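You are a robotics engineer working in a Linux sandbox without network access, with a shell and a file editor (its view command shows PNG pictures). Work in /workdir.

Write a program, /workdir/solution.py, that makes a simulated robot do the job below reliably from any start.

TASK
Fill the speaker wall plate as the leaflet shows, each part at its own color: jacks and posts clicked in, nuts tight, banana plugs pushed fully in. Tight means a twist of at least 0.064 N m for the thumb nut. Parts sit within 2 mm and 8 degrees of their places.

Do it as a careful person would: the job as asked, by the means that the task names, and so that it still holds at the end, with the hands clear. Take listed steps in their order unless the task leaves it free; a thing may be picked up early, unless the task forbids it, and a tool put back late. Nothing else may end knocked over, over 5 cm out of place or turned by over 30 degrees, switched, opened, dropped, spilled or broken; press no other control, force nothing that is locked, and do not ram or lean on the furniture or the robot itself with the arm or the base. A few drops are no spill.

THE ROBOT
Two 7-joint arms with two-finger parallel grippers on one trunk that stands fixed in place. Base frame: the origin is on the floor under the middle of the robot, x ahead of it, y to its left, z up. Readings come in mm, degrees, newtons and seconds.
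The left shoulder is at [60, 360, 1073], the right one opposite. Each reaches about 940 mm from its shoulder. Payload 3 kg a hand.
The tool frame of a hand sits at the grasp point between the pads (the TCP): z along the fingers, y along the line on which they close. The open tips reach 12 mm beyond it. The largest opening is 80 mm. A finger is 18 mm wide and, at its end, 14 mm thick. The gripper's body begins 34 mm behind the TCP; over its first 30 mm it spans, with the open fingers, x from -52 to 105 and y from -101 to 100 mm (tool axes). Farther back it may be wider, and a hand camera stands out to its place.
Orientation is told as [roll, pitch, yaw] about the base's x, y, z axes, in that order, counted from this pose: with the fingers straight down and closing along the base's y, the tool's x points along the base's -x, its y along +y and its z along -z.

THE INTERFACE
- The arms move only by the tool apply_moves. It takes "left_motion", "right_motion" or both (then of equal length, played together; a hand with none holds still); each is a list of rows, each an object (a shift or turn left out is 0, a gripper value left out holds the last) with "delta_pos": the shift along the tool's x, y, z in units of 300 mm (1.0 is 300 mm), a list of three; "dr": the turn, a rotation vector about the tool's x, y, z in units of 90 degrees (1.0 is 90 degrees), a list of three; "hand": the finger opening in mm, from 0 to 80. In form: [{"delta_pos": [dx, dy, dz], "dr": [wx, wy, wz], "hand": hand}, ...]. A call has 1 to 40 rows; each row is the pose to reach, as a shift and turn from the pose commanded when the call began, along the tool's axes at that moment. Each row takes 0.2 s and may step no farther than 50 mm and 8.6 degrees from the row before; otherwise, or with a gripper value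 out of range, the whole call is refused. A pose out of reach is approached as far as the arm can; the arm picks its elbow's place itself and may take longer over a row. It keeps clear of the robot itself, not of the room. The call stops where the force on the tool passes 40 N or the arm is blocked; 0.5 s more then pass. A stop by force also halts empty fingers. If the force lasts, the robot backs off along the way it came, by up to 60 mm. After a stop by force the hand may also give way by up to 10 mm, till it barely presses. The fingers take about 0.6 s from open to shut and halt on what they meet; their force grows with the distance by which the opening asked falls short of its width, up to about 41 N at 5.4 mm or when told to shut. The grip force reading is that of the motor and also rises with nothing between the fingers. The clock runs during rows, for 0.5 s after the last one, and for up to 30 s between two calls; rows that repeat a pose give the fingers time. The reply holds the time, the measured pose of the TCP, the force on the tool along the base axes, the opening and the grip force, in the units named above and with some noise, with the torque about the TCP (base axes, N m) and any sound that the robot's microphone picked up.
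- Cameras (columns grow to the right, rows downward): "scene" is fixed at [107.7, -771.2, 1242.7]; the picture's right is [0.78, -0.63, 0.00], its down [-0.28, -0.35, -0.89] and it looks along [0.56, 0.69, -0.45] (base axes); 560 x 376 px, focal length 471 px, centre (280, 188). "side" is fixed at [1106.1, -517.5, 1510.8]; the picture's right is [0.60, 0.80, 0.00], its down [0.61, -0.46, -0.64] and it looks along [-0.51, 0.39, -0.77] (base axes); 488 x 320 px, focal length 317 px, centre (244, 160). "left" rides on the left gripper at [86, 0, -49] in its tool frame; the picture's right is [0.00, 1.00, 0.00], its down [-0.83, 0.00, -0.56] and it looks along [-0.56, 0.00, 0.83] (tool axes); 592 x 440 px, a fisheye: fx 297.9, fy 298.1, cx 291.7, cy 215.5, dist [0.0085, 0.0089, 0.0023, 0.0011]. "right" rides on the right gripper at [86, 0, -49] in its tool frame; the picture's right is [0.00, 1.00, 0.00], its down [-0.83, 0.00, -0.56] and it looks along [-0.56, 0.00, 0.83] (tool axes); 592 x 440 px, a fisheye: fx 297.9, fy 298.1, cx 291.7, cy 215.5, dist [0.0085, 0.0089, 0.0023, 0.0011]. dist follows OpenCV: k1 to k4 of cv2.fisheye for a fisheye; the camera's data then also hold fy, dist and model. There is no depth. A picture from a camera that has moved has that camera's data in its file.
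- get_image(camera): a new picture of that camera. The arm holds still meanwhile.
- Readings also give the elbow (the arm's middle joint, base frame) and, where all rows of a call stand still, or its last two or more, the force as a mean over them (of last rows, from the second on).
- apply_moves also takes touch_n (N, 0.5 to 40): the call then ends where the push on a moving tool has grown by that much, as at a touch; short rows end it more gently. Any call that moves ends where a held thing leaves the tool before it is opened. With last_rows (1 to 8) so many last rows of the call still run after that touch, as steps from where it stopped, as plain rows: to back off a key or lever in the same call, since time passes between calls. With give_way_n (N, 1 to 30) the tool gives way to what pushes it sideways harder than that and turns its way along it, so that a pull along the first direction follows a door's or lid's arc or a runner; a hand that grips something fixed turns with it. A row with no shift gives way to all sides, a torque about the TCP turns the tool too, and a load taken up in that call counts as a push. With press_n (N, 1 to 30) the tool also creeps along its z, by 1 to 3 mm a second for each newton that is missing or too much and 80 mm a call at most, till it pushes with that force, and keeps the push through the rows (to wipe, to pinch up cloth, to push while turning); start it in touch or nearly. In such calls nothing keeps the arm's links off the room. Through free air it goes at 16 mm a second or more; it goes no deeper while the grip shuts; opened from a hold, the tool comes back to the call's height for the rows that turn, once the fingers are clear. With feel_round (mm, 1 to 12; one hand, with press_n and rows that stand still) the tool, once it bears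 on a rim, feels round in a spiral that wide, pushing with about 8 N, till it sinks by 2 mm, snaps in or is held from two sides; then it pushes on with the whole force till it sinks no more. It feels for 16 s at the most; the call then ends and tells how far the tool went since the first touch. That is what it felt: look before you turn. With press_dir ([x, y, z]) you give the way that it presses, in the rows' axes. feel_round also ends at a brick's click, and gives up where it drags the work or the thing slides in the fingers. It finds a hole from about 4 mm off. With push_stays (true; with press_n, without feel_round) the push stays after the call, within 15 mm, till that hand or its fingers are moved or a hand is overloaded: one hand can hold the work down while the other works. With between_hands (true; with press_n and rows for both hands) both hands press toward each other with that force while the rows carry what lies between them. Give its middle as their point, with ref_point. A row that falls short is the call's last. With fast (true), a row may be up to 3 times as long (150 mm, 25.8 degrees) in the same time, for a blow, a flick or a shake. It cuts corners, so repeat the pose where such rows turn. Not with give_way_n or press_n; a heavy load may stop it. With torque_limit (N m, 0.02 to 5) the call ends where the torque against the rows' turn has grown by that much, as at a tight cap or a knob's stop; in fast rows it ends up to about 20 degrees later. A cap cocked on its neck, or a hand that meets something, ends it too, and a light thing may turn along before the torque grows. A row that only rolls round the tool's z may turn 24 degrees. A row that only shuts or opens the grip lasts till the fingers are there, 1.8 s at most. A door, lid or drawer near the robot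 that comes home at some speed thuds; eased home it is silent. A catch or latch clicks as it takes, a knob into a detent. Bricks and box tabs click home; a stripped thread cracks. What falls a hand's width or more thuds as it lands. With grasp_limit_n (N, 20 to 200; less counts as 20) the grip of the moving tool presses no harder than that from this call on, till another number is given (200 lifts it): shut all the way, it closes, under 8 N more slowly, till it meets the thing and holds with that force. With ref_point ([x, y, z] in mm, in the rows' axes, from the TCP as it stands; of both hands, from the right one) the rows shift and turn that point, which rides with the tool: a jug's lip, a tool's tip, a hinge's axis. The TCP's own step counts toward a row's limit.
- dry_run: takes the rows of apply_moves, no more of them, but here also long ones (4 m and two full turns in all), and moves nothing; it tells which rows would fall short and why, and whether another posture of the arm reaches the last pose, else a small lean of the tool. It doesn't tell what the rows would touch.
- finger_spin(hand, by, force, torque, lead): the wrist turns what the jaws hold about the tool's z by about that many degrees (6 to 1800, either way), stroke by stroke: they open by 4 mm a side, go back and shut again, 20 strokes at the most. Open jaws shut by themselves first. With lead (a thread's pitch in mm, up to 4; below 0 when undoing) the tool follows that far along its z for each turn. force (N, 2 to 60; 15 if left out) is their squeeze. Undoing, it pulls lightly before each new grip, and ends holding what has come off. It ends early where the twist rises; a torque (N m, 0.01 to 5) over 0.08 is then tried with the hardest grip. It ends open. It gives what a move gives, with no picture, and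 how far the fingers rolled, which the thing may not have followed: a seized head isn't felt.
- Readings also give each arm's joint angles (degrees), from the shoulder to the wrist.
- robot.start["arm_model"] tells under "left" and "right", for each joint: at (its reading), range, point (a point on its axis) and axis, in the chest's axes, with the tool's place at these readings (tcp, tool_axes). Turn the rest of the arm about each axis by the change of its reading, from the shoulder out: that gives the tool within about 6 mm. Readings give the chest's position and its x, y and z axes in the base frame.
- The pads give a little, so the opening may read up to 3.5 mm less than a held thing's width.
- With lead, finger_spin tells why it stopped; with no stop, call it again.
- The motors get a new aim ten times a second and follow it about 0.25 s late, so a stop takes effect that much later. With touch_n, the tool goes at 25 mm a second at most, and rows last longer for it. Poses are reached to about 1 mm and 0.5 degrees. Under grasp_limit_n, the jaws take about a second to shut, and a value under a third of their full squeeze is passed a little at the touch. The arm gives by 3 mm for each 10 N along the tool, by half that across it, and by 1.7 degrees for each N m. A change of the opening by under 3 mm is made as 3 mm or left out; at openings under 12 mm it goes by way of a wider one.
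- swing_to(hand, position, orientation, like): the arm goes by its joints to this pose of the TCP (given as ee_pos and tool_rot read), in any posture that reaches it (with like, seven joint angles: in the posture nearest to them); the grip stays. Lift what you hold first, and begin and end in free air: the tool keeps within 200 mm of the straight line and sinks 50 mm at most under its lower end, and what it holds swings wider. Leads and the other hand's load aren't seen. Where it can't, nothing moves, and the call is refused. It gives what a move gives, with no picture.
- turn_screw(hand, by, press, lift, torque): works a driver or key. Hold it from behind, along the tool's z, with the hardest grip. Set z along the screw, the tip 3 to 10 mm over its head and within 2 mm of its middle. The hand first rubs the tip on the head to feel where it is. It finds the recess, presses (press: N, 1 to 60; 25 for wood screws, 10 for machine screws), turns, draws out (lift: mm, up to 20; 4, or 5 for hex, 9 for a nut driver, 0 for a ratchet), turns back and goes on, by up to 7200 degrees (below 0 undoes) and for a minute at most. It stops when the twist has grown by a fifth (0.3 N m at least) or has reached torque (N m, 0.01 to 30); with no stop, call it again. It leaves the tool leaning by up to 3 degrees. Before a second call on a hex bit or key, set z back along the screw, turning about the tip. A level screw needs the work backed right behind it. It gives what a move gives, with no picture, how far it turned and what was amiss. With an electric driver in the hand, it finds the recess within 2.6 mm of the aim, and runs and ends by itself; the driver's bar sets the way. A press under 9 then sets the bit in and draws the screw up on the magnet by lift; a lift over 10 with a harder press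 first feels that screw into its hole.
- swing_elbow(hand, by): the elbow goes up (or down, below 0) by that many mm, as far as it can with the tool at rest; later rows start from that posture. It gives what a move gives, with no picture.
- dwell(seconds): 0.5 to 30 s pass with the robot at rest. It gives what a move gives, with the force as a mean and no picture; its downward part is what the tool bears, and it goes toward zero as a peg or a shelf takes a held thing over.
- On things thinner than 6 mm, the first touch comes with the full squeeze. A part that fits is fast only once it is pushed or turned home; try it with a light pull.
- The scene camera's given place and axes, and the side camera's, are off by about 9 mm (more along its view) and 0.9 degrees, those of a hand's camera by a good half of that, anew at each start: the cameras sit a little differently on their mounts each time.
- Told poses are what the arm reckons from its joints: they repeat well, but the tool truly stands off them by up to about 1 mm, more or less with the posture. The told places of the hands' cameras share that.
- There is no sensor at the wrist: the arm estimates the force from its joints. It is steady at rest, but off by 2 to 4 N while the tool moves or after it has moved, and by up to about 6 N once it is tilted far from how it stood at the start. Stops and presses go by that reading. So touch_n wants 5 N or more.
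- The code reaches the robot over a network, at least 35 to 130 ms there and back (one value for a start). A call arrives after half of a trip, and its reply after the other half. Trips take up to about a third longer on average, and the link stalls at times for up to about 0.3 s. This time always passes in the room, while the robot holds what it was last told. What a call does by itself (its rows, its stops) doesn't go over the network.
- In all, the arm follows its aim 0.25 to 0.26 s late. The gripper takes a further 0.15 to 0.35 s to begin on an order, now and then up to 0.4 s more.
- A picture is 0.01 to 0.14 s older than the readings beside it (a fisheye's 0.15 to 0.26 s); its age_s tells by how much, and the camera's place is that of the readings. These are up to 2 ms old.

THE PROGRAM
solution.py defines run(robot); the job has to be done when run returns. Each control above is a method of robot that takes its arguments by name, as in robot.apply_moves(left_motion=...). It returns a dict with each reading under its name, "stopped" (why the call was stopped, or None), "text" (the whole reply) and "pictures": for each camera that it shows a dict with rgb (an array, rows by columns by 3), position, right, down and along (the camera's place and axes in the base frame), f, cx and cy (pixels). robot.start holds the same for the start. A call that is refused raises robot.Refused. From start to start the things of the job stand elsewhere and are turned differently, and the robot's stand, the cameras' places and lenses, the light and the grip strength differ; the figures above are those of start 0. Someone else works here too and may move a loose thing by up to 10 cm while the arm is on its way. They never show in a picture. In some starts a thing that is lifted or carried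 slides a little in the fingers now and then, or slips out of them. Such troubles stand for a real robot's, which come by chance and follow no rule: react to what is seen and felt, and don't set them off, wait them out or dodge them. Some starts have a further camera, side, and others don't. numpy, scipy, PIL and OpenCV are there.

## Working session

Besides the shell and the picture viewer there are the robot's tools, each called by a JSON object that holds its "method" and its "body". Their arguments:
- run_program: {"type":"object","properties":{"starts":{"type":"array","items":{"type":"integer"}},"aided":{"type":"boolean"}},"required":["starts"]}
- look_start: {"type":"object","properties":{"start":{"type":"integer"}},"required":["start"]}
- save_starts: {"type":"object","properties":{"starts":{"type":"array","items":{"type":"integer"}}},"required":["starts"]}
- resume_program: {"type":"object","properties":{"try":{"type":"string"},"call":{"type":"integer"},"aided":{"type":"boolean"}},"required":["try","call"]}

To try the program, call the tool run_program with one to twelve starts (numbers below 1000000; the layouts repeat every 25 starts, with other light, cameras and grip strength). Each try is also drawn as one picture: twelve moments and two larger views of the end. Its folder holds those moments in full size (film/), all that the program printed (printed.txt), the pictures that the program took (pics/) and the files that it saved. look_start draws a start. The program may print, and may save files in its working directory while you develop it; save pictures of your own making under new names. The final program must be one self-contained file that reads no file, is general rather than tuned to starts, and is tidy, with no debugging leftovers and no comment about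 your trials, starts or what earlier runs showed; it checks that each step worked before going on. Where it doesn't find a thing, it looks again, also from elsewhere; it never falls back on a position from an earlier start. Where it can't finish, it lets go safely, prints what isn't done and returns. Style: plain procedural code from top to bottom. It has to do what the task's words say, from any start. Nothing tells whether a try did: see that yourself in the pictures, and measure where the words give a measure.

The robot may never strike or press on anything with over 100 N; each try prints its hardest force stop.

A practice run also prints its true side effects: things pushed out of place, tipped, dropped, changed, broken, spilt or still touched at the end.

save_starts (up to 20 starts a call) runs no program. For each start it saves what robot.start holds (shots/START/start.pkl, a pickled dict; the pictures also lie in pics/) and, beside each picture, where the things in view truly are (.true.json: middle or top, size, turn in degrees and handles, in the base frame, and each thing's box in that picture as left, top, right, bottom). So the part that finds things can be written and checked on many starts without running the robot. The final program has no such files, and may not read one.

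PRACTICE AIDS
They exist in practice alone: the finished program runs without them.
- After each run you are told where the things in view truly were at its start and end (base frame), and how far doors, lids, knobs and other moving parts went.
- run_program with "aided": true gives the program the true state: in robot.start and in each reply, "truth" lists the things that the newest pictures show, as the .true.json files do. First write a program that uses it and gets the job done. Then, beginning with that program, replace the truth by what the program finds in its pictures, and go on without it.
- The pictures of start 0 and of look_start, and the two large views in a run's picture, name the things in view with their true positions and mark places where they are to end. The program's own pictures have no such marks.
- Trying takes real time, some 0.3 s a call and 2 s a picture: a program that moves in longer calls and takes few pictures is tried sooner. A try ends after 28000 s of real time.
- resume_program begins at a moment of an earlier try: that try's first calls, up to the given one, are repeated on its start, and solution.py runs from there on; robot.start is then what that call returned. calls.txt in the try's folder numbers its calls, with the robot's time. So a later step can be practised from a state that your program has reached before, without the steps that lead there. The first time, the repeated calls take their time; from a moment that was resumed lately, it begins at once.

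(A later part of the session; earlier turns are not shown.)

```bash
cd /workdir; cat src/10_base.py src/15_hand.py src/20_sight.py
```

```text
"""Fills a speaker wall plate: jacks, bushings, binding posts, thumb nuts, banana plugs.

Lengths are in mm, angles in degrees, forces in N. A pose is a point p and a matrix R
whose columns are the axes, both in the robot's base frame.
"""
import functools
import heapq
import itertools
import math
import re
from types import SimpleNamespace as Record

import cv2
import numpy as np
from scipy import ndimage
from scipy.optimize import least_squares
from scipy.spatial.transform import Rotation

# ------------------------------------------------------------------ geometry

X, Y, Z = np.eye(3)
EYE = np.eye(3)
DOWN = np.diag([-1.0, 1.0, -1.0])
norm = np.linalg.norm


def unit(v):
    return v / (norm(v, axis=-1, keepdims=True) + 1e-12)


def turn(vector):
    """The matrix of a rotation vector."""
    return Rotation.from_rotvec(np.array(vector, float), degrees=True).as_matrix()


def turn_of(R):
    """The rotation vector of a matrix."""
    return Rotation.from_matrix(R).as_rotvec(degrees=True)


def axes_from(x, z):
    z = unit(z)
    x = unit(x - z * (x @ z))
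    return np.stack([x, np.cross(z, x), z], 1)


def heading(v):
    return math.degrees(math.atan2(v[1], v[0]))


def wrap(angle):
    return (angle + 180) % 360 - 180


def level(v):
    return v * [1, 1, 0]


def angle_between(a, b):
    return math.degrees(math.acos(np.clip(unit(a) @ unit(b), -1, 1)))


# ------------------------------------------------------------------ the things of the job

OTHER, WHITE, BLACK, RED, GOLD, GREEN, PURPLE, BLUE, WOOD, LIT_WOOD, INK, HOLE, SHINE, TABLE = range(14)
NAMES = {WHITE: "white", BLACK: "black", RED: "red", GREEN: "green", PURPLE: "purple", BLUE: "blue"}


def box(z0, z1, half_x, half_y, colour=OTHER, x=0.0, y=0.0):
    return Record(round=False, colour=colour, centre=np.array([x, y, (z0 + z1) / 2]),
                  half=np.array([half_x, half_y, (z1 - z0) / 2]))


def rod(z0, z1, radius, colour=OTHER, x=0.0, y=0.0):
    solid = box(z0, z1, radius, radius, colour, x, y)
    solid.round = True
    return solid


def body(solids, p, R):
    return Record(solids=solids, p=np.array(p, float), R=R)


# The kit, in its own frame: the origin is on the table under the middle of the plate.
PLATE_TOP = 44.5
JACK_HOLES = [(0, 0), (33, 0), (-33, 0)]
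POST_HOLES = [(24, -52), (-24, -52), (24, 52), (-24, 52)]
PLATE = [box(38, PLATE_TOP, 57, 81.5, WHITE, 4)]
MARKS = ([rod(PLATE_TOP, PLATE_TOP + 0.02, 14.25, INK, x, y) for x, y in POST_HOLES]
         + [rod(PLATE_TOP, PLATE_TOP + 0.04, 12.05, WHITE, x, y) for x, y in POST_HOLES]
         + [box(PLATE_TOP, PLATE_TOP + 0.02, 6.9, 2.9, INK, x, y)
            for x, _ in JACK_HOLES for y in (-16, 16)])
OPENINGS = ([rod(PLATE_TOP, PLATE_TOP + 0.06, 7.1, HOLE, x, y) for x, y in POST_HOLES]
            + [box(PLATE_TOP, PLATE_TOP + 0.06, 8.3, 7.4, HOLE, x, y) for x, y in JACK_HOLES])
CRADLE = [box(0, 10, 66, 115, WOOD, 4), box(10, 38, 66, 14.5, WOOD, 4, 83.5), box(10, 38, 66, 14.5, WOOD, 4, -83.5)]
RACKS = {"bushing": box(0, 9, 16, 95, WOOD, -86, 250), "post": box(0, 19.3, 16, 95, WOOD, -11, 250),
         "jack": box(0, 11, 18, 75, WOOD, 64, 230), "plug": box(0, 19.3, 16, 95, WOOD, 24, -250)}
SLOTS = {"bushing": [(-86, 181 + 46 * i) for i in range(4)], "post": [(-11, 181 + 46 * i) for i in range(4)],
         "jack": [(64, 182.5 + 47.5 * i) for i in range(3)], "plug": [(24, -181 - 46 * i) for i in range(4)]}
RACK_HOLES = ([rod(9, 9.06, 7.5, HOLE, *slot) for slot in SLOTS["bushing"]]
              + [rod(19.3, 19.36, 4.3, HOLE, *slot) for slot in SLOTS["post"]]
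              + [box(11, 11.06, 9.3, 8.4, HOLE, *slot) for slot in SLOTS["jack"]])
RACK_TOPS = [box(2 * rack.half[2], 2 * rack.half[2] + 0.03, *rack.half[:2], LIT_WOOD, *rack.centre[:2])
             for rack in RACKS.values()]
FIXTURES = PLATE + CRADLE + list(RACKS.values())


def jack_shape(colour):
    solids = [box(-17.5, 0, 8.2, 7.3, colour), box(0, 8.2, 10, 9, colour)]
    if colour == BLUE:
        return solids + [box(8.2, 8.25, 5.4, 4, HOLE)]
    return solids + [rod(8.2, 16.5, 4.1, WHITE) if colour == GREEN else rod(8.2, 16.2, 3.6, GOLD)]


def post_shape(colour):
    return [rod(-22, 0, 3.2, GOLD), rod(0, 9.5, 8.5, colour), rod(9.5, 23, 4.1, GOLD), rod(23, 23.05, 2.2, HOLE)]


def bushing_shape(colour):
    return [rod(-6.2, 0, 6.4, colour), rod(0, 8.1, 10.5, colour), rod(8.1, 8.15, 3.5, HOLE)]


def nut_shape(colour):
    return [rod(0, 16, 8.6, colour), rod(16, 17.2, 8.2, SHINE), rod(17.2, 17.25, 3.3, HOLE)]


def plug_shape(colour):
    return [rod(-19, 0, 2, GOLD), rod(0, 5, 5, GOLD), rod(5, 32, 6.2, colour)]


# The kinds of parts, in the leaflet's order. A part's origin lies on its axis, at the shoulder on which
# it rests when it is home, and z points to its top.
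#   tilts: how it can rest on the table.     in_rack: the origin's height when it stands in its rack.
#   neck, waist: fingers hold it above the neck to put it in, and below the waist to hand it over.
#   seat: the origin's height over the plate when it is home. Counted from there, it meets its opening
#   at entry, is safely in at inside, and slides down to rest without force.
KINDS = {
    "jack": Record(shape=jack_shape, tilts=(0, 84, 180), in_rack=17.5, neck=4, waist=-1,
                   seat=0, entry=17.5, inside=11, rest=6.3),
    "bushing": Record(shape=bushing_shape, tilts=(0, 56, 90, 180), in_rack=9, neck=1.5, waist=-0.5,
                      seat=0, entry=6.2, inside=2.5, rest=0),
    "post": Record(shape=post_shape, tilts=(90,), in_rack=22, neck=11.3, waist=9,
                   seat=8.4, entry=22, inside=15, rest=2),
    "nut": Record(shape=nut_shape, tilts=(0, 90, 180), in_rack=None, neck=7, waist=6,
                  seat=17.9, entry=13.5, inside=7, rest=3),
    "plug": Record(shape=plug_shape, tilts=(90,), in_rack=20, neck=17, waist=15,
                   seat=35, entry=19, inside=10, rest=0),
}


def skin(solid, spacing):
    """Points all over a solid's surface."""
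    steps = [np.linspace(-1, 1, 2 * math.ceil(half / spacing) + 1) for half in solid.half]
    points = np.array([point for point in itertools.product(*steps) if max(map(abs, point)) == 1])
    if solid.round:
        points[:, :2] = unit(points[:, :2]) * np.abs(points[:, :2]).max(1, keepdims=True)
    return solid.centre + points * solid.half


@functools.lru_cache(None)
def model_of(kind, colour):
    solids = KINDS[kind].shape(colour)
    return Record(kind=kind, colour=colour, solids=solids, skin=np.vstack([skin(solid, 2) for solid in solids]))


def part_at(kind, colour, p, R):
    return placed(model_of(kind, colour), p, R)


def placed(thing, p, R):
    return Record(**{**vars(thing), "p": np.array(p, float), "R": R})


def carried(thing, p, R):
    """A thing whose pose is given in the frame p, R, with its pose in the base frame."""
    return placed(thing, p + R @ thing.p, R @ thing.R)


def relative(thing, p, R):
    """A thing with its pose in the frame p, R."""
    return placed(thing, (thing.p - p) @ R, R.T @ thing.R)


def overhang(solids, up):
    """How far the solids reach below their origin, given the way up in their frame."""
    return max(solid.half[2] * abs(up[2]) - solid.centre @ up
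               + (solid.half[0] * norm(up[:2]) if solid.round else solid.half[:2] @ np.abs(up[:2]))
               for solid in solids)


def middle_of(part):
    """The middle of the part's widest solid."""
    return part.p + part.R @ max(part.solids, key=lambda solid: solid.half.prod()).centre


def distance_to(thing, points):
    """How far each point is from the thing; below 0 inside it."""
    local = (points - thing.p) @ thing.R
    nearest = np.full(len(points), np.inf)
    for solid in thing.solids:
        offset = np.abs(local - solid.centre)
        if solid.round:
            offset[:, :2] = np.hypot(offset[:, 0], offset[:, 1])[:, None] * [1, 0] - [0, 1e3]
        beyond = offset - solid.half
        nearest = np.minimum(nearest, norm(np.maximum(beyond, 0), axis=1) + np.minimum(beyond.max(1), 0))
    return nearest


# ------------------------------------------------------------------ the hand's shape

TIP = 12.3  # how far the finger tips reach beyond the tool point
PAD = 9  # half the width of a finger
WRIST = 207  # how far the wrist lies behind the tool point
PALM = [box(-115, -35, 26, 101), box(-84, -44, 13, 17, x=-40), box(-85, -44, 18, 14, x=95),
        box(-125, -80, 35, 14, x=60), rod(-260, -105, 48), rod(-290, -150, 62, x=-30)]
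FINGER = [box(-6.5, TIP, PAD, 7, y=7), box(-20, -6.5, 10, 10, y=12), box(-35, -20, 10.5, 13, y=18)]
PALM_POINTS = np.vstack([skin(solid, 13 if solid.half.max() < 110 and not solid.round else 30) for solid in PALM])
FINGER_POINTS = np.vstack([skin(solid, spacing) for solid, spacing in zip(FINGER, (3.5, 7, 7))])


def hand_shape(opening):
    return PALM + [Record(**{**vars(solid), "centre": (solid.centre + opening / 2 * Y) * [1, side, 1]})
                   for solid in FINGER for side in (1, -1)]


def clearance(p, R, opening, things, floor):
    """How much room the hand has to spare in this pose, among the things and over the floor."""
    finger = FINGER_POINTS + opening / 2 * Y
    room = np.inf
    for points, needed in ((np.vstack([finger, finger * [1, -1, 1]]), 0.8), (PALM_POINTS, 4)):
        points = points @ R.T + p
        low, high = points.min(0) - 50, points.max(0) + 50
        gaps = [distance_to(thing, points).min() for thing in things
                if not hasattr(thing, "kind") or ((thing.p > low) & (thing.p < high)).all()]
        room = min(room, min(gaps, default=np.inf) - needed)
        if points[:, 2].min() < floor + needed:
            return -math.inf
    return room


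# ------------------------------------------------------------------ cameras

def view_of(picture, correction=np.zeros(6)):
    """A picture with its camera's pose, corrected by a shift and a turn in the camera's axes."""
    axes = np.stack([picture["right"], picture["down"], picture["along"]], 1).astype(float)
    view = Record(rgb=np.ascontiguousarray(picture["rgb"]), dist=picture.get("dist"),
                  focal=np.array([picture["f"], picture.get("fy", picture["f"])]),
                  centre=np.array([picture["cx"], picture["cy"]]) - 0.5,
                  told=(np.array(picture["position"], float), Rotation.from_matrix(axes).as_matrix()),
                  screens=[], tints=None)
    view.smooth = cv2.GaussianBlur(np.sqrt(view.rgb.astype(np.float32) * 255 + 500), (0, 0), 0.6)
    return corrected(view, correction)


def corrected(view, correction):
    eye, axes = view.told
    return Record(**{**vars(view), "eye": eye + axes @ correction[:3], "axes": axes @ turn(correction[3:])})


def project(view, points):
    x, y, z = np.moveaxis((points - view.eye) @ view.axes, -1, 0)
    if view.dist is None:
        scale = 1 / np.maximum(z, 1e-3)
    else:
        r = np.hypot(x, y) + 1e-9
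        angle = np.arctan2(r, z)
        scale = angle * np.polyval([*view.dist[::-1], 1], angle * angle) / r
    return np.stack([x * scale, y * scale], -1) * view.focal + view.centre


def sample(image, pixels, how=cv2.INTER_LINEAR):
    """The image's values at a grid of pixel positions."""
    return cv2.remap(image, pixels.astype(np.float32), None, how)


def trace(eye, rays, thing, shrink=0.0):
    """For each ray: at what multiple of its length it first meets the thing, and on which colour."""
    eye, rays = (eye - thing.p) @ thing.R, thing.R.T @ rays.T + 1e-9
    depth, colour = np.full(rays.shape[1], np.inf), np.zeros(rays.shape[1], int)
    flat = rays[0] ** 2 + rays[1] ** 2
    for solid in thing.solids:
        start, half = eye - solid.centre, solid.half - shrink
        if half[2] <= 0:
            continue
        middle, span = -start[:, None] / rays, half[:, None] / np.abs(rays)
        if solid.round:
            closest = -(start[0] * rays[0] + start[1] * rays[1]) / flat
            square = closest ** 2 - (start[0] ** 2 + start[1] ** 2 - half[0] ** 2) / flat
            middle[:2], span[:2] = closest, np.sign(square) * np.sqrt(np.abs(square))
        enter, leave = (middle - span).max(0), (middle + span).min(0)
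        hit = (enter < leave) & (enter > 0) & (enter < depth)
        depth[hit], colour[hit] = enter[hit], solid.colour
    return depth, colour


def in_sight(view, points, screens=()):
    """Which points the view shows: inside its picture, and behind neither a hand nor the screens."""
    flat = points.reshape(-1, 3)
    pixels, size = project(view, flat), np.array(view.rgb.shape[1::-1])
    seen = ((pixels > 4) & (pixels < size - 5)).all(1)
    if view.dist is not None:
        seen &= norm(pixels - view.centre, axis=1) < 0.525 * size[0]
    for screen in [*view.screens, *screens]:
        seen[seen] = trace(view.eye, flat[seen] - view.eye, screen, 0.15)[0] > 1
    return seen.reshape(points.shape[:-1])


def level_grid(centre, half_x, half_y, cell, R=EYE):
    """Points on a level plane: rows run along x, columns along y."""
    xs, ys = (np.arange(-round(half / cell), round(half / cell) + 1) * cell for half in (half_x, half_y))
    return centre + xs[:, None, None] * R[:, 0] + ys[None, :, None] * R[:, 1]


# ------------------------------------------------------------------ colours

def ramp(values, none, full):
    return np.clip((values - none) / (full - none), 0, 1)


def chroma(rgb):
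    logs = np.log(rgb + 12)
    return logs - logs.mean(-1, keepdims=True)


def balance(view, kit):
    """What white and the table look like to this camera, from a view of the plate."""
    def median(points, screens):
        return np.median(sample(view.rgb, project(view, points))[in_sight(view, points, screens)], 0)

    white = median(level_grid(kit.p + PLATE_TOP * Z, 50, 78, 4, kit.R), [])
    table = median(level_grid(kit.p, 130, 180, 6, kit.R), [body(FIXTURES, kit.p, kit.R)])
    return np.r_[white / white.mean(), chroma(table * white.mean() / white)]


def tint(view, light):
    """Gives the view a map for each colour: how well each pixel shows it, from 0 to 1."""
    rgb = (cv2.GaussianBlur(view.rgb.astype(np.float32), (0, 0), 0.7) / light[:3]).astype(np.float32)
    hue, rich, bright = cv2.split(cv2.cvtColor(rgb + 5, cv2.COLOR_RGB2HSV))

    def shade(middle, width, least):
        return ramp(np.abs(wrap(hue - middle)), width + 9, width) * ramp(rich, least - 0.12, least) * ramp(bright, 16, 32)

    maps = np.zeros((TABLE + 1, *hue.shape), np.float32)
    table_hue = cv2.cvtColor(np.exp(light[None, None, 3:]).astype(np.float32), cv2.COLOR_RGB2HSV)[0, 0]
    maps[BLUE] = shade(219, 14, 0.57 if abs(table_hue[0] - 219) > 30 else max(0.5, table_hue[1] + 0.24))
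    maps[TABLE] = ramp(norm(chroma(rgb) - light[3:], axis=2), 0.22, 0.12) * ramp(bright, 22, 42) * (1 - maps[BLUE])
    maps[RED] = shade(2, 12, 0.5)
    maps[GREEN] = shade(135, 28, 0.38)
    maps[PURPLE] = shade(268, 20, 0.4)
    maps[GOLD] = shade(43, 15, 0.33) * ramp(bright, 25, 55)
    maps[WOOD] = shade(40, 12, 0.18) * ramp(rich + bright / 1100, 0.8, 0.68)
    maps[LIT_WOOD] = maps[WOOD] * ramp(bright, 70, 110)
    maps[WHITE] = ramp(rich, 0.24, 0.14) * ramp(bright, 70, 130)
    maps[SHINE] = np.maximum(maps[GOLD], ramp(rich, 0.5, 0.3) * ramp(rgb[..., 0], 200, 235))
    coloured = maps[[TABLE, RED, GREEN, PURPLE, BLUE]].max(0)
    maps[BLACK] = ramp(bright, 120, 80) * (1 - np.maximum(coloured, maps[GOLD] * ramp(bright, 45, 80)))
    maps[HOLE] = ramp(bright, 150, 80) * (1 - maps[[GREEN, PURPLE, BLUE]].max(0))
    maps[INK] = ramp(rgb.min(2), 250, 60)
    view.tints = maps
    return view


# ------------------------------------------------------------------ fitting shapes to edges

def outline(thing, eye, spacing=1.5):
    """Points on the thing's edges and contours as seen from the eye, with their tangents."""
    eye = (eye - thing.p) @ thing.R
    points, tangents = [], []

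    def line(middle, axis, half):
        count = int(min(2 * half / spacing, 16))
        steps = (np.arange(count) - (count - 1) / 2) * 1.8 * half / max(count, 1)
        points.append(middle + steps[:, None] * EYE[axis])
        tangents.append(np.tile(EYE[axis], (count, 1)))

    for solid in thing.solids:
        centre, half = solid.centre, solid.half
        levels = (1, -1) if half[2] > 0.1 else (1,)
        if solid.round:
            count = int(np.clip(2 * np.pi * half[0] / spacing, 10, 32))
            angles = np.arange(count) * 2 * np.pi / count
            spokes = np.stack([np.cos(angles), np.sin(angles), 0 * angles], 1)
            for side in levels:
                points.append(centre + half[0] * spokes + side * half[2] * Z)
                tangents.append(np.cross(Z, spokes))
            away = level(eye - centre)
            aside = math.degrees(math.acos(min(1, half[0] / (norm(away) + 1e-9))))
            for side in (1, -1):
                line(centre + half[0] * turn(side * aside * Z) @ unit(away), 2, half[2])
        else:
            for i in (1, -1):
                for j in levels:
                    line(centre + half * [0, i, j], 0, half[0])
                    line(centre + half * [i, 0, j], 1, half[1])
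                    line(centre + half * [i, j, 0], 2, half[2])
    return np.vstack(points), np.vstack(tangents)


def find_edges(view, thing, reach, screens=()):
    """Searches the picture across each visible edge of the thing, up to reach pixels either way.

    Gives the edge points in the thing's frame, the pixels found for them, the directions
    across the edges, and how clear each edge is (0 to 1).
    """
    local, tangents = outline(thing, view.eye)
    points, tangents = local @ thing.R.T + thing.p, tangents @ thing.R.T
    seen = in_sight(view, points, [thing, *screens])
    local, points, tangents = local[seen], points[seen], tangents[seen]
    if not len(points):
        return local, np.zeros((0, 2)), np.zeros((0, 2)), np.zeros(0)
    rays = points - view.eye
    aside = 0.2 * unit(np.cross(tangents, rays))
    before, after = (trace(view.eye, rays + side * aside, thing)[1] for side in (-1, 1))
    pixels = project(view, points)
    along = unit(project(view, points + 0.1 * tangents) - pixels)
    across = project(view, points + aside) - pixels
    across = unit(across - along * (across * along).sum(1, keepdims=True))

    steps = np.arange(-reach - 2, reach + 2.01, 0.25)
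    lines = pixels[:, None] + steps[:, None] * across[:, None]
    rows = np.arange(len(lines))
    slope = norm(4 * ndimage.gaussian_filter1d(sample(view.smooth, lines, cv2.INTER_CUBIC), 2, 1, 1), axis=2)
    tints = np.stack([sample(tint, lines) for tint in view.tints])
    change = 12 * ndimage.gaussian_filter1d(tints[after, rows] - tints[before, rows], 4, 1, 1)
    fitting = np.where((before == after)[:, None], 0.3, np.clip(change, 0, 1))
    merit = np.minimum(slope / 25, 1.5) * fitting * np.exp(-0.5 * (steps / reach) ** 2)
    peak = np.zeros(slope.shape, bool)
    peak[:, 4:-4] = ((slope >= np.roll(slope, 1, 1)) & (slope > np.roll(slope, -1, 1)))[:, 4:-4]
    best = np.clip((merit * peak).argmax(1), 1, len(steps) - 2)
    left, top, right = (slope[rows, best + i] for i in (-1, 0, 1))
    offset = steps[best] + 0.125 * np.clip((left - right) / (left - 2 * top + right - 1e-9), -1, 1)
    return local, pixels + offset[:, None] * across, across, np.minimum(3 * (merit * peak)[rows, best], 1)


def edge_errors(view, p, R, edges):
    local, pixels, across, clearness = edges
    return ((project(view, local @ R.T + p) - pixels) * across).sum(1) * clearness


def settle(thing, views, spread, reaches=(4, 3, 2, 1.5), screens=(), frame=EYE):
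    """The thing, moved until its edges lie on those in the views.

    spread tells how far it may plausibly shift along, and turn about, the frame's axes.
    The result's match is the share of its edges that were found where they belong.
    """
    spread = np.array(spread, float)

    def moved(x):
        step = x * spread
        return thing.p + frame @ step[:3], turn(frame @ step[3:]) @ thing.R

    def errors(x):
        p, R = moved(x)
        return np.concatenate([edge_errors(view, p, R, found) for view, found in zip(views, edges)])

    def softened(x):
        e = errors(x) / (0.3 * reach)
        return np.r_[1.5 * x, np.sign(e) * np.sqrt(np.log1p(e * e))]

    x = np.zeros(6)
    for reach in reaches:
        edges = [find_edges(view, body(thing.solids, *moved(x)), reach, screens) for view in views]
        x = least_squares(softened, x, max_nfev=8).x
    clearness = np.concatenate([found[3] for found in edges])
    close = np.abs(errors(x)) < 0.8 * clearness
    p, R = moved(x)
    return Record(**{**vars(thing), "p": p, "R": R, "match": (clearness * close).sum() / max(len(close), 20)})
```

```bash
cd /workdir; cat src/30_plate.py src/40_parts.py src/55_survey.py
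```

```text
# ------------------------------------------------------------------ finding the plate

def plate_pattern(yaw, cell):
    """The plate and its cradle as seen from straight above, in rough colours."""
    kit = body(PLATE + CRADLE + MARKS + OPENINGS, np.zeros(3), turn(yaw * Z))
    fine = level_grid(PLATE_TOP * Z, 60, 90, cell / 3)
    colours = trace(1e5 * Z, fine.reshape(-1, 3) - 1e5 * Z, kit)[1].reshape(fine.shape[:2])
    shades = np.full(TABLE + 1, 0.3, np.float32)
    shades[[WHITE, WOOD, HOLE]] = 1.0, 0.55, 0.1
    return cv2.blur(shades[colours], (3, 3))[::3, ::3]


def match_plate(view, centre, half, heights, patterns, cell):
    """The best place for the plate in one view: its score, the kit's origin and its yaw."""
    pale = cv2.GaussianBlur(view.rgb.min(2).astype(np.float32), (0, 0), 0.7)
    best = (0.0, None, None)
    for height in heights:
        grid = level_grid(level(centre) + (height + PLATE_TOP) * Z, half + 60, half + 90, cell)
        above = sample(pale, project(view, grid))
        above += 8 * (np.indices(above.shape).sum(0) % 2)  # keeps blank areas from matching
        for yaw, pattern in patterns.items():
            scores = cv2.matchTemplate(above, pattern, cv2.TM_CCOEFF_NORMED)
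            row, column = np.unravel_index(scores.argmax(), scores.shape)
            if scores[row, column] > best[0]:
                middle = grid[row + pattern.shape[0] // 2, column + pattern.shape[1] // 2]
                best = (scores[row, column], middle - PLATE_TOP * Z, yaw)
    return best


def fit_marks(view, kit, reaches=(4, 3, 2, 1.5), spread=(9, 9, 9, 3, 3, 3), screens=()):
    """The kit's pose as the printed marks on the plate give it in one view."""
    marks = body(MARKS + [box(PLATE_TOP - 0.1, PLATE_TOP, 500, 500, WHITE)], kit.p, kit.R)
    return settle(marks, [view], spread, reaches, screens)


def calibrate(sightings, table_height=None):
    """The kit's pose and each hand camera's correction that best explain all sightings of the marks.

    A sighting is a hand, its view and the marks' pose in that view.
    """
    hands = sorted({hand for hand, _, _ in sightings})
    edges = [find_edges(view, marks, 1.5) for _, view, marks in sightings]
    first = sightings[0][2]
    mount = np.array([4, 4, 7, 0.4, 0.4, 0.4])
    wobble = np.array([0.4, 0.4, 0.4, 0.06, 0.06, 0.06])

    def unpack(x):
        corrections = dict(zip(hands, x[4:4 + 6 * len(hands)].reshape(-1, 6) * mount))
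        p = first.p + x[:3] if table_height is None else level(first.p + x[:3]) + table_height * Z
        return (p, turn((heading(first.R[:, 0]) + x[3]) * Z), corrections,
                x[4 + 6 * len(hands):].reshape(-1, 6) * wobble)

    def errors(x):
        p, R, corrections, wobbles = unpack(x)
        return np.concatenate([x[4:]] + [
            1.5 * edge_errors(corrected(view, corrections[hand] + off), p, R, found)
            for (hand, view, _), found, off in zip(sightings, edges, wobbles)])

    x = least_squares(errors, np.zeros(4 + 6 * len(hands) + 6 * len(sightings)), loss="soft_l1", f_scale=2).x
    p, R, corrections, _ = unpack(x)
    return body(FIXTURES, p, R), corrections


# ------------------------------------------------------------------ finding the parts

LEAFLET_WIDTH, LEAFLET_LEAN = 405, 27
LOOK_ALIKES = {GOLD: [WOOD, LIT_WOOD], SHINE: [WOOD, LIT_WOOD, WHITE], WHITE: [WHITE], BLACK: [HOLE, INK], HOLE: [HOLE]}


def ground(kit, points):
    """The height of the kit's top surface over the table, at each point."""
    local = (points - kit.p) @ kit.R
    height = np.zeros(points.shape[:-1])
    for solid in FIXTURES:
        over = (np.abs(local - solid.centre) < solid.half)[..., :2].all(-1)
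        height = np.maximum(height, over * (solid.centre[2] + solid.half[2]))
    return height


def evidence(view, grid, scenery):
    """For each colour, how much the view speaks for it and against the scenery at the grid's points.

    Also gives how much it could speak for it at most, and how deep the scenery lies along the rays to it.
    """
    rays = grid.reshape(-1, 3) - view.eye
    depth, behind = np.full(len(rays), np.inf), np.full(len(rays), TABLE)
    for thing in scenery:
        reached, colour = trace(view.eye, rays, thing)
        behind, depth = np.where(reached < depth, colour, behind), np.minimum(depth, reached)
    depth, behind = depth.reshape(grid.shape[:2]), behind.reshape(1, *grid.shape[:2])
    pixels = project(view, grid)
    tints = np.stack([sample(tint, pixels) for tint in view.tints])
    seen = in_sight(view, grid) & (depth > 1)
    telling = np.ones(tints.shape, np.float32) * seen
    for colour, alike in LOOK_ALIKES.items():
        telling[colour] *= np.where(np.isin(behind[0], alike), 0.3, 1)
    return (tints - np.maximum(np.take_along_axis(tints, behind, 0), 0.3 * (1 - tints))) * seen, telling, depth


def table_map(views, grid, screens):
    """Where some view shows bare table at the grid's points, how white the rest is, and what is seen at all."""
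    bare, white, count = 0, 0, 0
    for view in views:
        pixels = project(view, grid)
        seen = in_sight(view, grid, screens) & (unit(view.eye - grid)[..., 2] > 0.4)
        bare = np.maximum(bare, cv2.blur(sample(view.tints[TABLE], pixels) * seen, (2, 2)))
        white, count = white + sample(view.tints[WHITE], pixels) * seen, count + seen
    return bare > 0.6, white / np.maximum(count, 1), count > 0


def largest(mask):
    labels, count = ndimage.label(mask)
    return labels == 1 + np.bincount(labels.ravel(), minlength=2)[1:].argmax()


def find_leaflet(grid, bare, white, kit):
    """The leaflet as a slab that leans back from its foot, the long straight front of a white area."""
    sheet = ~bare & (white > 0.5) & ((grid - kit.p) @ kit.R[:, 0] > 75)
    fronts = grid[1:][sheet[1:] & ndimage.binary_dilation(bare, iterations=1)[:-1] & ~sheet[:-1]]
    best = fronts[:0]
    for yaw in np.arange(-25, 25.1, 1.0) if len(fronts) else []:
        depth = fronts @ turn(yaw * Z) @ kit.R[:, 0]
        near = np.abs(depth - depth[:, None]) < 3.5
        row = fronts[near[near.sum(1).argmax()]]
        best = row if len(row) > len(best) else best
    if len(best) < 30:
        return []
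    along = np.linalg.svd(best - best.mean(0))[2][0]
    along *= np.sign(along @ kit.R[:, 1])
    ends = np.sort((best - best.mean(0)) @ along)[[1, -2]]
    half = max(np.ptp(ends), 2 * LEAFLET_WIDTH - np.ptp(ends)) / 2 + 8
    R = axes_from(np.cross(along, Z), Z) @ turn(LEAFLET_LEAN * Y)
    return [body([box(-10, 285, 60, half, WHITE, 58)], best.mean(0) + along * ends.mean(), R)]


def surroundings(views, kit):
    """The table's extent in the kit's frame, and everything bulky that stands on it."""
    cell = 4
    grid = level_grid(kit.p + kit.R @ [60, -40, 0], 380, 520, cell, kit.R)
    bare, white, _ = table_map(views, grid, [kit])
    bulky = find_leaflet(grid, bare, white, kit)
    bare, _, seen = table_map(views, grid, [kit, *bulky])
    top = (grid[largest(ndimage.binary_opening(bare, iterations=2))] - kit.p) @ kit.R
    low, high = np.percentile(top[:, :2], [0.1, 99.9], axis=0)
    local = ((grid - kit.p) @ kit.R)[..., :2]
    taken = seen & ~bare & ((local > low + cell) & (local < high - cell)).all(-1)
    labels, count = ndimage.label(ndimage.binary_opening(taken, np.ones((8, 8))))
    for label in range(1, count + 1):
        patch = ndimage.binary_dilation(labels == label, iterations=3, mask=taken)
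        (x, y), sides, yaw = cv2.minAreaRect(local[patch].astype(np.float32))
        height = 45 if max(sides) < 120 else 110
        bulky.append(body([box(0, height, sides[0] / 2 + cell, sides[1] / 2 + cell)],
                          kit.p + kit.R @ [x, y, 0], kit.R @ turn(yaw * Z)))
    return (low, high), bulky


def likely_places(views, kit, scenery, region, colours):
    """Places in the region (a level grid) where the views agree on a spot of one of the colours."""
    grid = region + (ground(kit, region)[..., None] + 10) * Z
    total, count = 0, 0.1
    for view in views:
        maps, telling, _ = evidence(view, grid, scenery)
        weight = np.minimum((250 * unit(view.eye - grid)[..., 2] / norm(grid - view.eye, axis=2)) ** 4, 2)
        total, count = total + maps * weight, count + telling[OTHER] * weight
    cell = norm(region[0, 0] - region[0, 1])
    for colour in colours:
        mean = np.maximum(total[colour] / count, 0)
        wide = ndimage.gaussian_filter(mean, 16 / cell)
        spots = ndimage.gaussian_filter(mean, 3.5 / cell) - wide
        peaks = (spots == ndimage.maximum_filter(spots, int(24 / cell))) & (spots > 0.16) & (spots > 1.3 * wide)
        for row, column in sorted(np.argwhere(peaks), key=lambda at: -spots[tuple(at)])[:30]:
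            yield colour, grid[row, column]


def resting_poses(kind, colour, place, kit):
    """The ways in which a part can rest with its middle at this place."""
    poses = []
    for tilt in KINDS[kind].tilts:
        yaws = range(0, 360, 15) if tilt % 180 else range(0, 90, 15) if kind == "jack" else [0]
        for yaw in yaws:
            part = part_at(kind, colour, place, turn(yaw * Z) @ turn(tilt * Y))
            height = kit.p[2] + ground(kit, place) + overhang(part.solids, part.R[2])
            poses.append(placed(part, level(2 * place - middle_of(part)) + height * Z, part.R))
    return poses


def rack_places(kit, kind):
    return [kit.p + kit.R @ [*slot, KINDS[kind].in_rack] for slot in SLOTS.get(kind, [])]


def is_racked(kit, part):
    return part.R[2, 2] > 0.9 and any(norm(part.p - p) < 5 for p in rack_places(kit, part.kind))


def correlate(image, mask):
    return cv2.matchTemplate(image.astype(np.float32), mask.astype(np.float32), cv2.TM_CCORR)


def weigh(guesses, views, kit, scenery, reach):
    """The guesses, each shifted sideways by up to reach to where the views support it best; the best first.

    A guess's support is the area that speaks for it, its share how much of each main colour is there.
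    """
    cell = 1.5
    margin = round(reach / cell)
    middle = np.mean([middle_of(guess) for guess in guesses], 0)
    middle[2] = max(middle[2], kit.p[2] + ground(kit, middle) + 8)
    grid = level_grid(middle, 33 + margin * cell, 33 + margin * cell, cell)
    inner = np.s_[margin:len(grid) - margin, margin:len(grid) - margin]
    sights = [evidence(view, grid, scenery) for view in views]
    weighed = []
    for guess in guesses:
        found, area, spill = {}, {}, 0
        for view, (maps, telling, behind) in zip(views, sights):
            depth, colours = (a.reshape(grid[inner].shape[:2]) for a in
                              trace(view.eye, grid[inner].reshape(-1, 3) - view.eye, guess))
            slant = unit(view.eye - guess.p)[2] * cell ** 2
            for colour in {solid.colour for solid in guess.solids}:
                mask = slant * ((colours == colour) & (depth < behind[inner]))
                found[colour] = found.get(colour, 0) + correlate(maps[colour], mask)
                area[colour] = area.get(colour, 0) + (mask * telling[colour][inner]).sum()
            halo = slant * (cv2.dilate(np.uint8(colours > 0), np.ones((7, 7))) > (colours > 0))
            spill = spill + correlate(np.maximum(maps[guess.colour], 0), halo)
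        support = sum(found.values()) - 0.5 * spill
        at = np.unravel_index(support.argmax(), support.shape)
        whole = sum(area.values()) + 1e-6
        shifted = placed(guess, guess.p + cell * np.array([at[0] - margin, at[1] - margin, 0]), guess.R)
        shifted.support = support[at] / len(views)
        shifted.share = min([support[at] / whole] + [0.25 + found[c][at] / area[c] for c in area if area[c] > 0.2 * whole])
        weighed.append(shifted)
    return sorted(weighed, key=lambda guess: -guess.support)


def closest_views(views, place, scenery, count=3):
    seeing = [view for view in views if in_sight(view, place + 6 * np.array([X, -X, Y, -Y]), scenery).all()]
    return sorted(seeing, key=lambda view: norm(view.eye - place) / unit(view.eye - place)[2])[:count]


def refine(part, views, kit, scenery):
    """The part with its pose fitted to its edges. Unless it leans on the kit, it rests as it was guessed to."""
    if is_racked(kit, part):
        return settle(part, views, (2, 2, 0.4, 1, 1, 3), screens=scenery)
    sway = 2 if part.kind == "jack" and abs(part.R[2, 2]) < 0.9 else 0.4
    part = settle(part, views, (3, 3, 0.2, sway, sway, 8), screens=scenery)
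    if distance_to(kit, part.skin @ part.R.T + part.p).min() < -1:
        part = settle(part, views, (2, 2, 1, 6, 6, 4), screens=scenery)
    return part


def decide(guesses, views, kit, scenery):
    """Of the best guesses that differ in their axes, the one that colours and edges together bear out."""
    rivals = []
    for guess in guesses:
        if guess.support > 0.7 * guesses[0].support and len(rivals) < 5 and all(
                angle_between(guess.R[:, 2], rival.R[:, 2]) > 50 for rival in rivals):
            rivals.append(guess)
    rivals = weigh([refine(rival, views, kit, scenery) for rival in rivals], views, kit, scenery, 0)

    def merit(part):
        unsteady = part.R[2, 2] < -0.9 or (part.kind in ("bushing", "nut") and part.R[2, 2] < 0.9)
        return part.match + part.support / rivals[0].support - 0.08 * unsteady

    decide.rivals = [(merit(r), r) for r in rivals]  #D
    return max(rivals, key=merit)


def detect(views, kit, scenery, low, high, wanted):
    """The loose parts that the views show between two corners, given in the kit's frame.

    wanted holds the pairs of kind and colour to look for.
    """
    def inside(place):
        local = ((place - kit.p) @ kit.R)[:2]
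        return ((local > low) & (local < high)).all()

    region = level_grid(kit.p + kit.R @ [*(low + high) / 2, 0], *(high - low) / 2 + 8, 2.5, kit.R)
    colours = {colour for _, colour in wanted} | ({SHINE} if any(kind == "nut" for kind, _ in wanted) else set())
    options = [([part_at(kind, colour, p, kit.R)], 1.5) for kind, colour in wanted
               for p in rack_places(kit, kind) if inside(p)]
    options += [(resting_poses(kind, colour, place, kit), 9)
                for spot, place in likely_places(views, kit, scenery, region, colours) if inside(place)
                for kind, colour in wanted if colour == spot or (kind, spot) == ("nut", SHINE)]
    candidates = []
    for poses, reach in options:
        near = closest_views(views, middle_of(poses[0]) + 6 * Z, scenery)
        if near:
            candidates.append((weigh(poses, near, kit, scenery, reach), near))
    parts = []
    for guesses, near in sorted(candidates, key=lambda pair: -pair[0][0].support * max(pair[0][0].share, 0)):
        best = guesses[0]
        if best.share > (0.2 if is_racked(kit, best) else 0.3) and inside(middle_of(best)) and all(
                distance_to(part, middle_of(best)[None])[0] > 4 for part in parts):
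            parts.append(decide(guesses, near, kit, scenery))
            parts[-1].rivals = decide.rivals  #D
    detect.guesses = [(g[0], near) for g, near in candidates]  #D
    return parts


# ------------------------------------------------------------------ looking over the bench

# Places for the tool, in the kit's frame: x, y, height and the wrist's twist.
PLATE_STATIONS = [(0, 0, 190, 0), (10, 0, 170, 70), (10, 0, 170, -70), (25, 0, 125, 0)]
BENCH_STATIONS = {
    "right": [(-130, -20, 150, 0), (-130, -190, 150, 0), (-130, -350, 150, 0), (-10, -350, 150, 0),
              (-10, -190, 150, 0), (100, -190, 160, -30), (100, -340, 160, 20), (110, -20, 160, -20)],
    "left": [(-130, 140, 150, 0), (-130, 300, 150, 0), (-20, 310, 150, 0), (-10, 170, 150, 0),
             (100, 130, 160, 30), (110, 300, 160, 0), (115, 230, 190, 40)],
}
BENCH = np.array([[-300, -435], [290, 400]])


def hand_body(arm):
    return body(hand_shape(arm.opening), arm.p, arm.R)


def look(job, arm):
    picture = call(job, "get_image", camera=arm.name)["pictures"][arm.name]
    view = tint(view_of(picture, arm.correction), arm.light)
    view.arm, view.screens = arm, [hand_body(each) for each in job.arms if each is arm or not each.parked]
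    note_view(job, arm, picture, view)  #D
    return view


def visit(job, arm, station, opening=0):
    """Takes the arm as near to a station as it gets without strain."""
    p = job.kit.p + job.kit.R @ station[:3]
    R = oriented(heading(p - arm.shoulder) + station[3])
    while stretch(arm, p, R) > 695:
        p = p - 5 * unit(level(p - arm.shoulder))
    park(job, other(job, arm))
    fly(job, arm, [(p, R)] if arm.aim[0][2] > job.kit.p[2] + 115 else route(job, arm, p, R), opening)


def find_plate(job):
    """Finds the plate roughly: in the first pictures, else with the hands' cameras from other places."""
    patterns = {yaw: plate_pattern(yaw, 3) for yaw in range(-24, 25, 6)}
    views = [view_of(picture) for picture in job.robot.start["pictures"].values()]
    left, right = job.arms
    for arm, x, y in ((right, 450, -250), (left, 450, 250), (right, 600, -150), (left, 600, 150), (None, 0, 0)):
        score, p, yaw = max((match_plate(view, 600 * X, 450, range(680, 801, 12), patterns, 3) for view in views),
                            key=lambda match: match[0])
        note(job, "plate", score, p, yaw)  #D
        if score > 0.55:
            job.kit = body(FIXTURES, p, turn(yaw * Z))
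            return
        if arm:
            fly(job, arm, [(np.array([x, y, 1080.0]), oriented(0))], 0)
            views = [look(job, arm)]
    raise Setback("the plate is not to be seen")


def sight_plate(job, view):
    """The pose of the plate's marks in a close view, or None."""
    yaw = heading(job.kit.R[:, 0])
    patterns = {yaw + off: plate_pattern(yaw + off, 1.5) for off in (-4, 0, 4)}
    score, p, yaw = match_plate(view, job.kit.p, 75 if job.table is None else 24,
                                job.kit.p[2] + np.arange(-42, 43, 6) * (1 if job.table is None else 0.3), patterns, 1.5)
    if score < 0.4:
        return None
    marks = fit_marks(view, body([], p, turn(yaw * Z)), screens=job.fitted)
    note(job, "sight", score, marks.match, marks.p)  #D
    return marks if marks.match > 0.55 else None


def feel_table(job, arm):
    """The table's height, from a touch on the plate between two of its holes."""
    p = job.kit.p + job.kit.R @ [0, -52, PLATE_TOP + TIP]
    travel(job, arm, p + 16 * Z, job.kit.R @ DOWN, 0)
    if not shift(job, arm, -30 * Z, 1.5, touch_n=6):
        raise Setback("the fingers did not meet the plate")
    height = arm.p[2] - TIP - PLATE_TOP
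    shift(job, arm, 30 * Z)
    return height


def read_colours(views, kit):
    """Which colour goes into which hole, by the marks printed beside the holes."""
    def shade(points):
        points = kit.p + (points + PLATE_TOP * Z) @ kit.R.T
        rgb = [sample(view.rgb, project(view, points[None]))[0][in_sight(view, points)] / view.arm.light[:3]
               for view in views]
        return chroma(np.vstack(rgb)).mean(0)

    ring = 13.1 * np.array([turn(angle * Z) @ X for angle in range(0, 360, 10)])
    redness = [shade(ring + [x, y, 0]) @ [1, -0.5, -0.5] for x, y in POST_HOLES]
    shades = [shade(np.array([[x + dx, y + dy, 0] for dx in (-4, 0, 4) for dy in (-16, 16)])) for x, y in JACK_HOLES]
    hues = {GREEN: [-1, 1.6, -0.6], PURPLE: [0.4, -1.5, 1.1], BLUE: [-1.4, 0, 1.4]}
    jacks = max(itertools.permutations(hues), key=lambda order: sum(s @ hues[c] for s, c in zip(shades, order)))
    return jacks, [RED if red > np.median(redness) else BLACK for red in redness]


def measure_plate(job):
    """Looks at the plate from all sides with both hands, to place it and to correct their cameras."""
    sightings = []
    for arm in job.arms[::-1]:
        for station in PLATE_STATIONS:
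            if station is PLATE_STATIONS[-1] and job.table is None and sightings:
                job.table = feel_table(job, arm)
            visit(job, arm, station)
            view = look(job, arm)
            marks = sight_plate(job, view)
            if marks:
                sightings.append((arm.name, view, marks))
                job.kit, corrections = calibrate(sightings, job.table)
        views = [corrected(view, corrections[name]) for name, view, _ in sightings if name == arm.name]
        if len(views) < 2 or job.table is None:
            raise Setback(f"the {arm.name} camera did not make out the plate")
        arm.light = np.median([balance(view, job.kit) for view in views], 0)
    for arm in job.arms:
        arm.correction = corrections[arm.name]
        note(job, "calibrated", arm.name, job.kit.p, heading(job.kit.R[:, 0]), arm.correction, arm.light)  #D
    return [tint(corrected(view, view.arm.correction), view.arm.light) for _, view, _ in sightings]


def scenery(job, without=None, near=None):
    """Everything on the table, or of the parts only those near a place."""
    parts = [part for part in job.fitted + job.loose
             if part is not without and (near is None or norm(part.p - near) < 110)]
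    return [body(FIXTURES + MARKS + OPENINGS + RACK_HOLES + RACK_TOPS, job.kit.p, job.kit.R), *job.bulky, *parts]


def wanted(job):
    return sorted({(goal.kind, goal.colour) for goal in job.goals})


def survey(job, views=()):
    """Looks over the whole bench, each time from other places, and lists the loose parts anew."""
    views = list(views)
    aside = job.chance.uniform(-1, 1, 4) * [20, 45, 10, 35] - [20, 0, 0, 0] if job.surveys else np.zeros(4)
    for arm in job.arms:
        for station in BENCH_STATIONS[arm.name] + ([] if views[:1] and not job.surveys else PLATE_STATIONS[1:2]):
            visit(job, arm, station + aside)
            views.append(look(job, arm))
    job.edges, job.bulky = surroundings(views, job.kit)
    wider = 100 if job.surveys else 0
    low, high = np.maximum(job.edges[0] - 5, BENCH[0] - wider), np.minimum(job.edges[1] + 5, BENCH[1])
    job.loose = []
    job.loose = detect(views, job.kit, scenery(job), low, high, wanted(job))
    job.surveys, job.stale = job.surveys + 1, False
    note_parts(job, "survey", job.loose)  #D


def find_again(job, part, views):
    """The part as close views show it. If it is not where it was, the list of loose parts is put right."""
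    middle = ((middle_of(part) - job.kit.p) @ job.kit.R)[:2]
    job.loose = [each for each in job.loose if each is not part]
    for half, kinds in ((16, [(part.kind, part.colour)]), (125, wanted(job))):
        found = [each for each in detect(views, job.kit, scenery(job, near=part.p), middle - half, middle + half, kinds)
                 if each.share + each.match > 0.65
                 and all(distance_to(known, middle_of(each)[None])[0] > 4 for known in job.loose + job.fitted)]
        note_parts(job, "again", found)  #D
        job.loose += found
        if found and half < 20:
            return found[0]
    raise Setback(f"the {part.kind} is not where it was")
```

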